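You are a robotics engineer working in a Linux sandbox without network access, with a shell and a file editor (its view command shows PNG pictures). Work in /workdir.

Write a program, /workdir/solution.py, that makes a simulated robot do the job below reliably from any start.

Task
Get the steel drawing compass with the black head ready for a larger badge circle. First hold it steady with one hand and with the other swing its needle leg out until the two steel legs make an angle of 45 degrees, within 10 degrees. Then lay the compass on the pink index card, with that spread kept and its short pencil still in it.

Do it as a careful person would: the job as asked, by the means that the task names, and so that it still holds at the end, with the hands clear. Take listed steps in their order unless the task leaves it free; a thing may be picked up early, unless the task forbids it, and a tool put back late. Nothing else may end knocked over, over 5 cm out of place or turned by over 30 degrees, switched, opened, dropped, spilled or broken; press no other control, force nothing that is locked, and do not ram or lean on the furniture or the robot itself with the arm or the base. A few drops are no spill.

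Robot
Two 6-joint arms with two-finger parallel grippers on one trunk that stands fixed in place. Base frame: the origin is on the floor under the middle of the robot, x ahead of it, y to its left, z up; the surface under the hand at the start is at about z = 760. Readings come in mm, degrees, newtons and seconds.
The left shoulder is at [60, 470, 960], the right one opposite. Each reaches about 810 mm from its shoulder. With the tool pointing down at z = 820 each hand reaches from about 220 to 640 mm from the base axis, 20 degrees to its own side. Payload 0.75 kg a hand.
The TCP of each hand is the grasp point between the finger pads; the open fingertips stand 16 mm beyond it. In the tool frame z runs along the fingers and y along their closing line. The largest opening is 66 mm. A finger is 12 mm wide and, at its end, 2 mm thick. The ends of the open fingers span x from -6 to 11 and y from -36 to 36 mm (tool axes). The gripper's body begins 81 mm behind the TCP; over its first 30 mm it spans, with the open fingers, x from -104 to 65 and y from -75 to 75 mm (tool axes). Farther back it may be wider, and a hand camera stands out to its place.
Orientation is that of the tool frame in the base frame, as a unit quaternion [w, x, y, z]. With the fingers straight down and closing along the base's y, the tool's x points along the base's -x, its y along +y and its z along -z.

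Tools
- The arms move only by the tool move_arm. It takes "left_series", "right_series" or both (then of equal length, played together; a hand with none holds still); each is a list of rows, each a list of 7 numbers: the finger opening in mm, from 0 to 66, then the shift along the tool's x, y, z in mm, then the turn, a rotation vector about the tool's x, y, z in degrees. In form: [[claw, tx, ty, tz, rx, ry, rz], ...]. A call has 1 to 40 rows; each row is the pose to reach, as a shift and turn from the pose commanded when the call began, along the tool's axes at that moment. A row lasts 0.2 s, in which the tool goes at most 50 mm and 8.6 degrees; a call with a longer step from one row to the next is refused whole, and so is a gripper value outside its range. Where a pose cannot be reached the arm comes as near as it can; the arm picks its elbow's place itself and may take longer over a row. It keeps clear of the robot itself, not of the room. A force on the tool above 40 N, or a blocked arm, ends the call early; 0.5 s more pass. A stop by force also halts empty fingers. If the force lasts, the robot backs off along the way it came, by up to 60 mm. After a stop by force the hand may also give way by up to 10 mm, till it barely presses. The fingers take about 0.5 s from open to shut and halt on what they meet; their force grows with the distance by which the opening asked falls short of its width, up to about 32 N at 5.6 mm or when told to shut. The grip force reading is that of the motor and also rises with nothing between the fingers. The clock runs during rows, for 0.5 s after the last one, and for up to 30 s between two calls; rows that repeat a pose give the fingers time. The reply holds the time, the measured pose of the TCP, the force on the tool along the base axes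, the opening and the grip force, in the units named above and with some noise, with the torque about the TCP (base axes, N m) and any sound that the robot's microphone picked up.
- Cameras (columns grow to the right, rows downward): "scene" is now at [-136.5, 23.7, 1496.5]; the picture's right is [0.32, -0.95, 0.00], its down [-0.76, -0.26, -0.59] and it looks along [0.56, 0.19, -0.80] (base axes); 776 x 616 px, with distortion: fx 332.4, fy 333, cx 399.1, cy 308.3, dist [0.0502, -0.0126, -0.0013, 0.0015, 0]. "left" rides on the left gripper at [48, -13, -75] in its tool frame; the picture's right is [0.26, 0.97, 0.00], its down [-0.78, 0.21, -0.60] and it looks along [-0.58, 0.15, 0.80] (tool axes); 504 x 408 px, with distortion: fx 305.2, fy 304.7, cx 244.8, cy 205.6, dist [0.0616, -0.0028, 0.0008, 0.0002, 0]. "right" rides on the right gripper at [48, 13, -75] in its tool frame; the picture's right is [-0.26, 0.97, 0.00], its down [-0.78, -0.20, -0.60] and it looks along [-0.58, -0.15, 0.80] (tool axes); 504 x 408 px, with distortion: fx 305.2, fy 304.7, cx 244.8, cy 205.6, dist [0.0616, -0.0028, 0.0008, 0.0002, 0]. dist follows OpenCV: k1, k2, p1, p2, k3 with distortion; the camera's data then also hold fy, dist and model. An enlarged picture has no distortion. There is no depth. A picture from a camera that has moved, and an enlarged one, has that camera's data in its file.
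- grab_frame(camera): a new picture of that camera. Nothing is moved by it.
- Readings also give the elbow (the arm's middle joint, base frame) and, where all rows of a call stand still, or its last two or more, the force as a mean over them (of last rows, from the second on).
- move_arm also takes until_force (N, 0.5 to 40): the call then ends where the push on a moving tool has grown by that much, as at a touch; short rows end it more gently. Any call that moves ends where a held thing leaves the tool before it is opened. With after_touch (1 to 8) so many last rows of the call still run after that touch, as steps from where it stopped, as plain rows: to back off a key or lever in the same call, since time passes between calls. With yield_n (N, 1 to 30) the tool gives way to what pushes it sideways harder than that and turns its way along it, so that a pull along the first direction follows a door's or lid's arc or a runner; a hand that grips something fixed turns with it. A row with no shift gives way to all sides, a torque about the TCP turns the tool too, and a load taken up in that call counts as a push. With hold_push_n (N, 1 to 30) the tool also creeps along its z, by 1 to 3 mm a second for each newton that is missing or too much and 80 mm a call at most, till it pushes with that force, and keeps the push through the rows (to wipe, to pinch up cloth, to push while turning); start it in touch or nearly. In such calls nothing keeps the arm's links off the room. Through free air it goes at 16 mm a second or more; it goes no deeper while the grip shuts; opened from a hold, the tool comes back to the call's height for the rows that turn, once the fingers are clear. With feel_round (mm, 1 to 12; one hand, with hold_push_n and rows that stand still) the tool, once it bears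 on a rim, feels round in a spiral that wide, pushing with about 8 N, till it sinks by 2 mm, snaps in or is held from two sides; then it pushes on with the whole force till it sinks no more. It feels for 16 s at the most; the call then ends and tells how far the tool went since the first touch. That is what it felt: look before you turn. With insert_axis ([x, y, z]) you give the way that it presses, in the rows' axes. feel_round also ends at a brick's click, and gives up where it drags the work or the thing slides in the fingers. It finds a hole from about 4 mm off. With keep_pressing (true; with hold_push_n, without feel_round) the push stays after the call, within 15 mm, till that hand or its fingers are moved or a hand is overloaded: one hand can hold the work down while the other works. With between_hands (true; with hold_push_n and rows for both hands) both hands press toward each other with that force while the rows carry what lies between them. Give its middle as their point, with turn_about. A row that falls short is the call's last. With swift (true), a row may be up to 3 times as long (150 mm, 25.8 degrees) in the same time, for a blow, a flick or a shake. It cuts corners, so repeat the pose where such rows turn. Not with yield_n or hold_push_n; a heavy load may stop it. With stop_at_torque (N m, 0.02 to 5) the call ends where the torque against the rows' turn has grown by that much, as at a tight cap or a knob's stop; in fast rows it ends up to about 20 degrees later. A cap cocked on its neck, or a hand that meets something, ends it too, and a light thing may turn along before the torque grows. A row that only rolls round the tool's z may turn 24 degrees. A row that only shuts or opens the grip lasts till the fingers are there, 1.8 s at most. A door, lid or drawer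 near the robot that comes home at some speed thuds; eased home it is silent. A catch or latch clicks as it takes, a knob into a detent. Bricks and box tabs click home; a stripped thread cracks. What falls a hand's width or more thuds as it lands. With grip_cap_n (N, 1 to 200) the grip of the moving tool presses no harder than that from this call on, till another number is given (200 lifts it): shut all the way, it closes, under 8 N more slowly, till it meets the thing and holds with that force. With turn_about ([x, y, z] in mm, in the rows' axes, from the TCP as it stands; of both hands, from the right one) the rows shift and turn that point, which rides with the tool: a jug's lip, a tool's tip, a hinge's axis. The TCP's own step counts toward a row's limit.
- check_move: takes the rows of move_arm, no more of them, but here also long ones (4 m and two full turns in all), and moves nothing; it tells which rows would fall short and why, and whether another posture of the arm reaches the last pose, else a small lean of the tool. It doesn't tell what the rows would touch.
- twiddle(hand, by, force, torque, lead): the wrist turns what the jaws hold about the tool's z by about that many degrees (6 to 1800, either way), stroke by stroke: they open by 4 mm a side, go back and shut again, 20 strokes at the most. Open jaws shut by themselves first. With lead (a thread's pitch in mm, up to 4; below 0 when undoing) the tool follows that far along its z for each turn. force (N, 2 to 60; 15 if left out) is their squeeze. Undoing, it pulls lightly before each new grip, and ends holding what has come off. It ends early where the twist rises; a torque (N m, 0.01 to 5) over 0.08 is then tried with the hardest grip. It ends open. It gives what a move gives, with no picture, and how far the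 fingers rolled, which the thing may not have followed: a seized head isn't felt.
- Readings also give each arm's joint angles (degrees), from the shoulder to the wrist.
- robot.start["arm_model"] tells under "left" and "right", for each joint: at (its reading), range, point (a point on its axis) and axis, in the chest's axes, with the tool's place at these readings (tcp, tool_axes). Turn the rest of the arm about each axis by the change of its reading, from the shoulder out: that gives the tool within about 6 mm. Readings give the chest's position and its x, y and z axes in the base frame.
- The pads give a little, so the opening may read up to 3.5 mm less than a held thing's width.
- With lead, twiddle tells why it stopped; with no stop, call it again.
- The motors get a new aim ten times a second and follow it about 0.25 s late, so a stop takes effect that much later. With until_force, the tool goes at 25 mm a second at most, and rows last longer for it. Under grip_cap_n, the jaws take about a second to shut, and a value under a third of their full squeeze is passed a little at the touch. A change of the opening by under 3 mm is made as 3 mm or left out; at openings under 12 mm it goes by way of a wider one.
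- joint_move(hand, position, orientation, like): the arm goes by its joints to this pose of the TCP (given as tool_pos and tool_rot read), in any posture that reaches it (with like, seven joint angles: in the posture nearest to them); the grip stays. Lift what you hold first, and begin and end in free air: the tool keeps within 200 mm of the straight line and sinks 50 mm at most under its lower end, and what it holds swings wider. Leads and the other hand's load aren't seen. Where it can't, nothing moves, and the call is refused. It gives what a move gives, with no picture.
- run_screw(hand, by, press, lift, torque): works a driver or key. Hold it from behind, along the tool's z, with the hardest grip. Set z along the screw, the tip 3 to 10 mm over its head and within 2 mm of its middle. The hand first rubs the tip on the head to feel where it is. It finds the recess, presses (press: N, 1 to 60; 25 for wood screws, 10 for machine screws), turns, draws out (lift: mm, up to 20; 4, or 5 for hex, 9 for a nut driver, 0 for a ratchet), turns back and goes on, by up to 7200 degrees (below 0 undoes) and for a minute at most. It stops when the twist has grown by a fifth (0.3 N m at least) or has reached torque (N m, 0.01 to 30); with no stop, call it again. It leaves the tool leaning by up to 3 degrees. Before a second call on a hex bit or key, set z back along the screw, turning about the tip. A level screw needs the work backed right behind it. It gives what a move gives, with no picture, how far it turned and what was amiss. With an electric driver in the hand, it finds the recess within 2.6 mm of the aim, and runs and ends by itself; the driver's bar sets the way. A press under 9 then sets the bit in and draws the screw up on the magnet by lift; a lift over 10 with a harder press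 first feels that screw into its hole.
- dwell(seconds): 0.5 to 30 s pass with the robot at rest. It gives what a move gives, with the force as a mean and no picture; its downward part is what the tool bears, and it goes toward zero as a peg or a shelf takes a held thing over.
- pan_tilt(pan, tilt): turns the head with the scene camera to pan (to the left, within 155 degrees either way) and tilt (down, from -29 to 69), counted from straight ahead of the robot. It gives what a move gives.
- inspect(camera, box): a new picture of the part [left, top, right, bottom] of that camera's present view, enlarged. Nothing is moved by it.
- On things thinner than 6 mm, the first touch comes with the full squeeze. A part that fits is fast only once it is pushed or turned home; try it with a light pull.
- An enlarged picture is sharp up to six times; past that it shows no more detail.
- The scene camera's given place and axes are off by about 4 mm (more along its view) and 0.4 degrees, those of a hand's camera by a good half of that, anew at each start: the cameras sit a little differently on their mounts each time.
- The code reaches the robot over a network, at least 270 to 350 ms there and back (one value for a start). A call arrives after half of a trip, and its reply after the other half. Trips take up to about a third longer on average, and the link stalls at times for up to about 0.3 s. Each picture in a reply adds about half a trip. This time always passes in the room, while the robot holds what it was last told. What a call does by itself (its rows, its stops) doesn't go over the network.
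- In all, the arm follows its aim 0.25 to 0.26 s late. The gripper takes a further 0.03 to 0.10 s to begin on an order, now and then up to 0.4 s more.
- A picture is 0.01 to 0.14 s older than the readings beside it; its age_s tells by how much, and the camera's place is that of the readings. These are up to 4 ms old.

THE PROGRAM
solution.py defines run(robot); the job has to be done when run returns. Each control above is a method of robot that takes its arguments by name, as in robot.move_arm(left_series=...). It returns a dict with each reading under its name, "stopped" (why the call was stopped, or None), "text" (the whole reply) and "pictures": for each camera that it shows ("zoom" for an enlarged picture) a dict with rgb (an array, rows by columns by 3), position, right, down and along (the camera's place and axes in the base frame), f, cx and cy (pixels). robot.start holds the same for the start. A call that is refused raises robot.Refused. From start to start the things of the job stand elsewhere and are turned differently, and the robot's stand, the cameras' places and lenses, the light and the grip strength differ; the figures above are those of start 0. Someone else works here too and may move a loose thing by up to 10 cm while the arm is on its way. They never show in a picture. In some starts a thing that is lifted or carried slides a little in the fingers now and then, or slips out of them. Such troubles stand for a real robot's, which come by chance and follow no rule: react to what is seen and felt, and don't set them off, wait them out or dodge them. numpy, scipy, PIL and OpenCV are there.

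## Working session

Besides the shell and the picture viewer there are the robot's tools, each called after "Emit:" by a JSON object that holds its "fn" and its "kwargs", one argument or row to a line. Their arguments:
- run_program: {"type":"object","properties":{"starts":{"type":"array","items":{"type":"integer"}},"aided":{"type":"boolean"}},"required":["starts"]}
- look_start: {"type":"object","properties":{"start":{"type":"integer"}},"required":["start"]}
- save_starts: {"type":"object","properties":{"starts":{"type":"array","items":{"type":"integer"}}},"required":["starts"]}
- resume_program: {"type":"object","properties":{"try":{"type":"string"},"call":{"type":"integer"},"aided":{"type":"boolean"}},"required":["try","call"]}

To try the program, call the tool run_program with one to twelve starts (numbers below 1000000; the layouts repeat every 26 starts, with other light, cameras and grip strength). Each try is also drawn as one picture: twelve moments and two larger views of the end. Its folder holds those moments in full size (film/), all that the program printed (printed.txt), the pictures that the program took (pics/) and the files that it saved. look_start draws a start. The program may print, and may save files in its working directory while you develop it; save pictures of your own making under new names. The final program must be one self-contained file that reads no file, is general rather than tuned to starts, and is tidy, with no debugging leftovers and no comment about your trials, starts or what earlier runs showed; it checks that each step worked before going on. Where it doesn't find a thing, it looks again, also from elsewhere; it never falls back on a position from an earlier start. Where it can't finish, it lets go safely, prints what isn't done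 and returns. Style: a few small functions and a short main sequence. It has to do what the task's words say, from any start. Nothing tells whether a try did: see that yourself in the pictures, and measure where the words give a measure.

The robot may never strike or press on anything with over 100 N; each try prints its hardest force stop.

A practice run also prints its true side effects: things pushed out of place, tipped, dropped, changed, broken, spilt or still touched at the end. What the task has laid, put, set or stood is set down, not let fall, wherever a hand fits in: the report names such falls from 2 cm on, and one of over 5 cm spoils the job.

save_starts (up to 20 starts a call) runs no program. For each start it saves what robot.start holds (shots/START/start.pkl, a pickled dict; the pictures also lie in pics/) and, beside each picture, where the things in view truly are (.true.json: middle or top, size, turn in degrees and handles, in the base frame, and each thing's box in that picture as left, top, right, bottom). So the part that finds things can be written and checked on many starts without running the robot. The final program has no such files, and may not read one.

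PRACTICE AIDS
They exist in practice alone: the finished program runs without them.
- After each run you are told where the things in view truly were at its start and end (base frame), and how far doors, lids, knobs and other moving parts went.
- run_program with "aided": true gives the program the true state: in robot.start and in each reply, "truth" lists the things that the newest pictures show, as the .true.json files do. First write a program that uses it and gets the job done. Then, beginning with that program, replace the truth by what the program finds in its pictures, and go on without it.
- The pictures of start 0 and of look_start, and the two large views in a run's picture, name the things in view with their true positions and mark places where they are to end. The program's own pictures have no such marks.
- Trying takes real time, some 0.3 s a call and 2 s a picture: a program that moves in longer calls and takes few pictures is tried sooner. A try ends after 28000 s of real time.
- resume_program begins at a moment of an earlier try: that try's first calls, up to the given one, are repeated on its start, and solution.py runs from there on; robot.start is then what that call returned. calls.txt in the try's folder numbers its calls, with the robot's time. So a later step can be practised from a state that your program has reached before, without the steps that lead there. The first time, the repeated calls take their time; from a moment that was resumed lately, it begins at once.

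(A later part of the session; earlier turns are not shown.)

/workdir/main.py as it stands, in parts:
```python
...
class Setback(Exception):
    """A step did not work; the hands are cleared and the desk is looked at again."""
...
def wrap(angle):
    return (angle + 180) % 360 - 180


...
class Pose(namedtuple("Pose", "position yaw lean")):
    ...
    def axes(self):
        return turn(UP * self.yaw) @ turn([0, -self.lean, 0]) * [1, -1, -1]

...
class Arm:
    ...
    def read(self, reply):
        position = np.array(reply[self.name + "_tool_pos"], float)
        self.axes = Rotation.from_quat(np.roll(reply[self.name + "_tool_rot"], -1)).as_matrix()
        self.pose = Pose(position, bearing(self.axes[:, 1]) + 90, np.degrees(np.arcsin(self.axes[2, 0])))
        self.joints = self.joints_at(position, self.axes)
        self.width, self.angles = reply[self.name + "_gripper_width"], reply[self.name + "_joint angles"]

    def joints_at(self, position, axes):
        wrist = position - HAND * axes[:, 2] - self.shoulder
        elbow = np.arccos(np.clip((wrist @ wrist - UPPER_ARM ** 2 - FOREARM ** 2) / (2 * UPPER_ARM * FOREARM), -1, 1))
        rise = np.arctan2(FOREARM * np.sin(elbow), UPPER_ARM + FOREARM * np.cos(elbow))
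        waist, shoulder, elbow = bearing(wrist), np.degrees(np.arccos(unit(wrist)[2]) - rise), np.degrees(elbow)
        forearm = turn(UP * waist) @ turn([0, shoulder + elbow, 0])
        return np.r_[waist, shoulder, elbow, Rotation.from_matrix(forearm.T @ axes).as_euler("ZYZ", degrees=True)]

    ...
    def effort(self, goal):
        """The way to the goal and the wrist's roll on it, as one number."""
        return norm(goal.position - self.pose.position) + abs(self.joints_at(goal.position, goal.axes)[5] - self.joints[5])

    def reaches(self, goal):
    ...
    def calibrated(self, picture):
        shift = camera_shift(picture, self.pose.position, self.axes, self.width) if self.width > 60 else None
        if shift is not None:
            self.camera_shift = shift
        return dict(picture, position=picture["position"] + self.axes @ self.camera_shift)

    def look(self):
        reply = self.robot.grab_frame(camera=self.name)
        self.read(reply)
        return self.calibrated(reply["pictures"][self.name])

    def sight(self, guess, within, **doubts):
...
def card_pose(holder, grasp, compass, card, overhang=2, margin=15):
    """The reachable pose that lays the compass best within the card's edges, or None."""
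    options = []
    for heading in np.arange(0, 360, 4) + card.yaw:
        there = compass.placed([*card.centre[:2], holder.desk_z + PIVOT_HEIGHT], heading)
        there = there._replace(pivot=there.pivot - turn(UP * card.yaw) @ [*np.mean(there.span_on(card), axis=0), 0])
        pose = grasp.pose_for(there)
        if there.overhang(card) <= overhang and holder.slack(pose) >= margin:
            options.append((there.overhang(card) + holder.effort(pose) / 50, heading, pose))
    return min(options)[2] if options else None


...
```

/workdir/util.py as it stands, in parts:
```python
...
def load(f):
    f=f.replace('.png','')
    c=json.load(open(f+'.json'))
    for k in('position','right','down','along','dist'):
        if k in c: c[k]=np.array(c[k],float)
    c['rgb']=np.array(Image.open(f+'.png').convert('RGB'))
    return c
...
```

```bash
cd /workdir && python - <<'EOF'
s=open('main.py').read()
s=s.replace("""        return norm(goal.position - self.pose.position) + abs(self.joints_at(goal.position, goal.axes)[5] - self.joints[5])
""","""        roll = self.joints_at(goal.position, goal.axes)[5] - self.joints[5]
        return norm(goal.position - self.pose.position) + 2 * abs(roll)
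""").replace("holder.effort(pose) / 50","holder.effort(pose) / 100")
open('main.py','w').write(s)
EOF
cat > dbg.py <<'EOF'


# ================= development logging
import pickle as _pk, time as _t
np.set_printoptions(precision=1,suppress=True,linewidth=220)
_LOG=open('log.txt','w'); _REC=[]; _S=dict(n=0,clock=0,pic=None)
def _log(*a): print(*a,file=_LOG,flush=True)
def _c(c): return None if c is None else f"piv {c.pivot} h {c.heading:.1f} up {np.degrees(c.axes[:2,2])} s {c.spread:.1f}"
def _p(p): return None if p is None else f"{p.position} yaw {wrap(p.yaw):.1f} lean {p.lean:.1f}"
class _Proxy:
    def __init__(s,r): s._r=r; s.start=r.start; s.Refused=r.Refused
    def __getattr__(s,name):
        def call(**k):
            _S['n']+=1
            try: r=getattr(s._r,name)(**k)
            except Exception as e: _log('   EXC',name,e); raise
            _S['clock']=r.get('clock')
            for c in r.get('pictures') or {}: _S['pic']=f"{_S['n']:03d}_{c}"
            if name in('move_arm','joint_move'):
                h=k.get('hand') or ('left' if 'left_series' in k else 'right')
                odd=[l for l in r['text'].split('\n') if ':' not in l or 'reach' in l or 'sound' in l or 'heard' in l]
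                _log(f"    {_S['n']} {r['clock']} {name[0]}{h[0]}",np.array(r[h+'_tool_pos']),'q',np.delete(np.array(r[h+'_joint angles']),2).round().astype(int),'F',np.array(r[h+'_force']).round().astype(int),'w',r[h+'_gripper_width'],r['stopped'] or '',odd or '')
            for t in r.get('truth') or []:
                if t['name']=='compass needle leg': _log('      TRUTH',t.get('pivot'),t.get('axis'),t.get('now'),t.get('handles'))
            return r
        return call
def _wrap(owner,name,before=None,after=None):
    f=owner[name] if isinstance(owner,dict) else getattr(owner,name)
    def g(*a,**k):
        if before: _log(before(*a,**k))
        r=f(*a,**k)
        if after: _log(after(r,*a,**k))
        return r
    if isinstance(owner,dict): owner[name]=g
    else: setattr(owner,name,g)
_G=globals()
def _fit(r,pic,guess,*a,**k):
    _REC.append((_S['pic'],{k:v for k,v in pic.items() if k!='rgb'},tuple(guess),tuple(r[0]),r[1])); _pk.dump(_REC,open('rec.pkl','wb'))
    return f"  FIT {_S['pic']} {_c(r[0])} | {' '.join('%.2f'%v for v in r[1].values())} | match d {guess.pivot-r[0].pivot}"
_wrap(_G,'fit_compass',after=_fit)
_wrap(_G,'find_compass',after=lambda r,p,g,*a,**k:f"  FIND {'NONE' if r is None else r.pivot-g.pivot} guess {_c(g)}")
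_wrap(_G,'find_card',after=lambda r,*a,**k:f"  CARD {_S['pic']} {r}")
_wrap(_G,'camera_shift',after=lambda r,*a,**k:f"  SHIFT {r}")
for _n in('meeting_pose','relay_pose','card_pose'): _wrap(_G,_n,after=lambda r,*a,_n=_n,**k:f"  {_n} {a[0].name} {_p(r)}")
for _n in('survey','pick_up','swing_leg','sweep','aim_at_card','put_down','clear_hands'): _wrap(_G,_n,before=lambda *a,_n=_n,**k:f"== {_n} call {_S['n']} t {_S['clock']}")
_wrap(Arm,'go',after=lambda r,s,p,*a,**k:f"  go {s.name} {_p(p)} err {s.pose.position-p.position} lag {s.lag[1]} {s.lag[2]}")
_wrap(Arm,'touch_down',after=lambda r,s,p,*a,**k:f"  TOUCH {s.name} {_p(p)} err {s.pose.position-p.position}")
_wrap(Arm,'take_on',after=lambda r,s,*a,**k:f"  SEAT {s.grasp.seat} twist {s.grasp.twist:.1f} pitch {np.degrees(np.arcsin(s.load.axes[2,0]))-s.grasp.lean:.1f} roll {np.degrees(s.load.axes[1,2]):.1f} s {s.load.spread:.1f}")
Setback.__init__=lambda s,m:(_log('!! SETBACK',m),Exception.__init__(s,m))[1]
_run=run
def run(robot):
    _run(_Proxy(robot)); _log('END',_S)
EOF
cat main.py dbg.py > solution.py
```

```text
(no output)
```

Emit:
{"fn": "run_program", "kwargs": {
  "starts": [2],
  "aided": true
}}

```text
start 2: the program crashed; ended at 29 s after 14 calls; force stops 0; side effects: none; picture: runs/010_start2/film.png
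truly, at the start (base frame, mm): drawing compass middle [412.0, 57.0, 765.0], turned -90.0 degrees; compass needle leg middle [419.0, 77.0, 764.0], turned to 23.6 degrees (shut 6.0, open 90.0); index card middle [417.0, -80.0, 761.0], turned 149.0 degrees; compass head middle [380.0, 80.0, 765.0], turned to 11.8 degrees (shut 0.0, open 48.0); short pencil middle [424.0, 44.0, 766.0], turned -15.0 degrees; compass clamp nut middle [438.0, 31.0, 766.0], turned to 0.0 degrees (shut 0.0, open 180.0); large paper disc middle [525.0, -285.0, 760.0], its own corners [[497.0, -257.0, 760.0], [497.0, -313.0, 760.0], [553.0, -313.0, 760.0], [554.0, -257.0, 760.0]], 100% lying open; drawing sheet middle [588.0, 318.0, 760.0], its own corners [[487.0, 469.0, 760.0], [479.0, 172.0, 760.0], [689.0, 167.0, 760.0], [697.0, 464.0, 760.0]], 100% lying open; steel ruler middle [611.0, -66.0, 760.0], turned -90.0 degrees; medium paper disc middle [520.0, -375.0, 760.0], its own corners [[493.0, -362.0, 760.0], [507.0, -402.0, 760.0], [547.0, -388.0, 760.0], [533.0, -348.0, 760.0]], 100% lying open; large paper disc middle [645.0, -300.0, 760.0], its own corners [[612.0, -277.0, 760.0], [622.0, -332.0, 760.0], [677.0, -323.0, 760.0], [668.0, -267.0, 760.0]], 100% lying open; small paper disc middle [515.0, -447.0, 760.0], its own corners [[495.0, -445.0, 760.0], [513.0, -467.0, 760.0], [535.0, -449.0, 760.0], [517.0, -427.0, 760.0]], 100% lying open
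truly, at the end (base frame, mm): drawing compass middle [412.0, 57.0, 765.0], turned -90.0 degrees; compass needle leg middle [419.0, 77.0, 764.0], turned to 23.6 degrees (shut 6.0, open 90.0); index card middle [417.0, -80.0, 761.0], turned 149.0 degrees; compass head middle [380.0, 80.0, 765.0], turned to 11.8 degrees (shut 0.0, open 48.0); short pencil middle [424.0, 44.0, 766.0], turned -15.0 degrees; compass clamp nut middle [438.0, 31.0, 766.0], turned to 0.0 degrees (shut 0.0, open 180.0); medium paper disc middle [520.0, -375.0, 760.0], its own corners [[493.0, -362.0, 760.0], [507.0, -402.0, 760.0], [547.0, -388.0, 760.0], [533.0, -348.0, 760.0]], 100% lying open; small paper disc middle [515.0, -447.0, 760.0], its own corners [[495.0, -445.0, 760.0], [513.0, -467.0, 760.0], [535.0, -449.0, 760.0], [517.0, -427.0, 760.0]], 100% lying open; large paper disc middle [525.0, -285.0, 760.0], its own corners [[497.0, -257.0, 760.0], [497.0, -313.0, 760.0], [553.0, -313.0, 760.0], [554.0, -257.0, 760.0]], 100% lying open; steel ruler middle [611.0, -66.0, 760.0], turned -90.0 degrees; ribbon middle [545.0, -523.0, 761.0], its own corners [[487.0, -510.0, 760.0], [489.0, -531.0, 760.0], [602.0, -534.0, 760.0], [600.0, -513.0, 760.0]], 100% lying open; ribbon middle [550.0, -575.0, 761.0], its own corners [[494.0, -559.0, 760.0], [495.0, -580.0, 760.0], [606.0, -591.0, 760.0], [606.0, -569.0, 760.0]], 100% lying open; drawing sheet middle [588.0, 318.0, 760.0], its own corners [[487.0, 469.0, 760.0], [479.0, 172.0, 760.0], [689.0, 167.0, 760.0], [697.0, 464.0, 760.0]], 100% lying open; safety pin middle [635.0, -420.0, 761.0], turned -55.0 degrees; large paper disc middle [645.0, -300.0, 760.0], its own corners [[612.0, -277.0, 760.0], [622.0, -332.0, 760.0], [677.0,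 -323.0, 760.0], [668.0, -267.0, 760.0]], 100% lying open; ribbon middle [556.0, -627.0, 761.0], its own corners [[501.0, -607.0, 760.0], [500.0, -628.0, 761.0], [611.0, -646.0, 760.0], [612.0, -625.0, 760.0]], 100% lying open
truly, parts that move: compass needle leg turns from 6 (shut) to 90 (open) degrees: 23.6 at the start, 23.6 to 23.6 on the way, 23.6 at the end; compass head turns from 0 (shut) to 48 (open) degrees: 11.8 at the start, 11.8 to 11.8 on the way, 11.8 at the end; compass clamp nut turns from 0 (shut) to 180 (open) degrees: 0 at the start, 0 to 0 on the way, 0 at the end
Traceback (most recent call last):
  File "solution.py", line 829, in run
    _run(_Proxy(robot)); _log('END',_S)
    ~~~~^^^^^^^^^^^^^^^
  File "solution.py", line 767, in run
    holder = pick_up(arms, desk)
  File "solution.py", line 808, in g
    r=f(*a,**k)
  File "solution.py", line 664, in pick_up
    compass = arm.sight(compass, within, height_doubt=within / 3)
  File "solution.py", line 523, in sight
    compass = find_compass(self.look(), guess, within, **doubts)
                           ~~~~~~~~~^^
  File "solution.py", line 518, in look
    self.read(reply)
    ~~~~~~~~~^^^^^^^
  File "solution.py", line 371, in read
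    position = np.array(reply[self.name + "_tool_pos"], float)
                        ~~~~~^^^^^^^^^^^^^^^^^^^^^^^^^
KeyError: 'left_tool_pos'
```

```bash
cd /workdir && python - <<'EOF'
s=open('main.py').read()
s=s.replace("""        reply = self.robot.grab_frame(camera=self.name)
        self.read(reply)
        return self.calibrated(reply["pictures"][self.name])
""","""        self.read(self.robot.dwell(seconds=0.5))
        return self.calibrated(self.robot.grab_frame(camera=self.name)["pictures"][self.name])
""")
open('main.py','w').write(s)
EOF
sed -i "s/_S\['clock'\]=r.get('clock')/_S['clock']=r.get('clock') or _S['clock']/" dbg.py; cat main.py dbg.py > solution.py
```

```text
(no output)
```

Emit:
{"fn": "run_program", "kwargs": {
  "starts": [2],
  "aided": true
}}

```text
start 2: the program ran to its end; ended at 200 s after 137 calls; force stops 0; side effects: none; picture: runs/011_start2/film.png
truly, at the start (base frame, mm): drawing compass middle [412.0, 57.0, 765.0], turned -90.0 degrees; compass needle leg middle [419.0, 77.0, 764.0], turned to 23.6 degrees (shut 6.0, open 90.0); index card middle [417.0, -80.0, 761.0], turned 149.0 degrees; compass head middle [380.0, 80.0, 765.0], turned to 11.8 degrees (shut 0.0, open 48.0); short pencil middle [424.0, 44.0, 766.0], turned -15.0 degrees; compass clamp nut middle [438.0, 31.0, 766.0], turned to 0.0 degrees (shut 0.0, open 180.0); large paper disc middle [525.0, -285.0, 760.0], its own corners [[497.0, -257.0, 760.0], [497.0, -313.0, 760.0], [553.0, -313.0, 760.0], [554.0, -257.0, 760.0]], 100% lying open; drawing sheet middle [588.0, 318.0, 760.0], its own corners [[487.0, 469.0, 760.0], [479.0, 172.0, 760.0], [689.0, 167.0, 760.0], [697.0, 464.0, 760.0]], 100% lying open; steel ruler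 middle [611.0, -66.0, 760.0], turned -90.0 degrees; medium paper disc middle [520.0, -375.0, 760.0], its own corners [[493.0, -362.0, 760.0], [507.0, -402.0, 760.0], [547.0, -388.0, 760.0], [533.0, -348.0, 760.0]], 100% lying open; large paper disc middle [645.0, -300.0, 760.0], its own corners [[612.0, -277.0, 760.0], [622.0, -332.0, 760.0], [677.0, -323.0, 760.0], [668.0, -267.0, 760.0]], 100% lying open; small paper disc middle [515.0, -447.0, 760.0], its own corners [[495.0, -445.0, 760.0], [513.0, -467.0, 760.0], [535.0, -449.0, 760.0], [517.0, -427.0, 760.0]], 100% lying open
truly, at the end (base frame, mm): drawing compass middle [446.0, -145.0, 767.0], turned -126.0 degrees; compass needle leg middle [471.0, -122.0, 766.0], turned to 43.4 degrees (shut 6.0, open 90.0); index card middle [449.0, -147.0, 761.0], turned 149.0 degrees; medium paper disc middle [520.0, -375.0, 760.0], its own corners [[493.0, -362.0, 760.0], [507.0, -402.0, 760.0], [547.0, -388.0, 760.0], [533.0, -348.0, 760.0]], 100% lying open; small paper disc middle [515.0, -447.0, 760.0], its own corners [[495.0, -445.0, 760.0], [513.0, -467.0, 760.0], [535.0, -449.0, 760.0], [517.0, -427.0, 760.0]], 100% lying open; large paper disc middle [525.0, -285.0, 760.0], its own corners [[497.0, -257.0, 760.0], [497.0, -313.0, 760.0], [553.0, -313.0, 760.0], [554.0, -257.0, 760.0]], 100% lying open; compass clamp nut middle [452.0, -181.0, 768.0], turned to 0.0 degrees (shut 0.0, open 180.0); ribbon middle [545.0, -523.0, 761.0], its own corners [[487.0, -510.0, 760.0], [489.0, -531.0, 760.0], [602.0, -534.0, 760.0], [600.0, -513.0, 760.0]], 100% lying open; drawing sheet middle [588.0, 318.0, 760.0], its own corners [[487.0, 469.0, 760.0], [479.0, 172.0, 760.0], [689.0, 167.0, 760.0], [697.0, 464.0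, 760.0]], 100% lying open; short pencil middle [448.0, -163.0, 768.0], turned -51.0 degrees; ribbon middle [550.0, -575.0, 761.0], its own corners [[494.0, -559.0, 760.0], [495.0, -580.0, 760.0], [606.0, -591.0, 760.0], [606.0, -569.0, 760.0]], 100% lying open; safety pin middle [635.0, -420.0, 761.0], turned -55.0 degrees; paper offcut middle [540.0, 600.0, 760.0], its own corners [[513.0, 629.0, 760.0], [545.0, 561.0, 760.0], [567.0, 571.0, 760.0], [535.0, 639.0, 760.0]], 100% lying open; large paper disc middle [645.0, -300.0, 760.0], its own corners [[612.0, -277.0, 760.0], [622.0, -332.0, 760.0], [677.0, -323.0, 760.0], [668.0, -267.0, 760.0]], 100% lying open; compass head middle [434.0, -107.0, 768.0], turned to 21.7 degrees (shut 0.0, open 48.0); ribbon middle [556.0, -627.0, 761.0], its own corners [[501.0, -607.0, 760.0], [500.0, -628.0, 761.0], [611.0, -646.0, 760.0], [612.0, -625.0, 760.0]], 100% lying open
truly, parts that move: compass needle leg turns from 6 (shut) to 90 (open) degrees: 23.6 at the start, 23.6 to 44.1 on the way, 43.4 at the end; compass head turns from 0 (shut) to 48 (open) degrees: 11.8 at the start, 11.8 to 22.1 on the way, 21.7 at the end; compass clamp nut turns from 0 (shut) to 180 (open) degrees: 0 at the start, 0 to 0 on the way, 0 at the end; glue stick knob turns from 0 (shut) to 180 (open) degrees: -0 at the start, -0 to -0 on the way, -0 at the end
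Done: the compass lies on the card, spread to 43 degrees.
```

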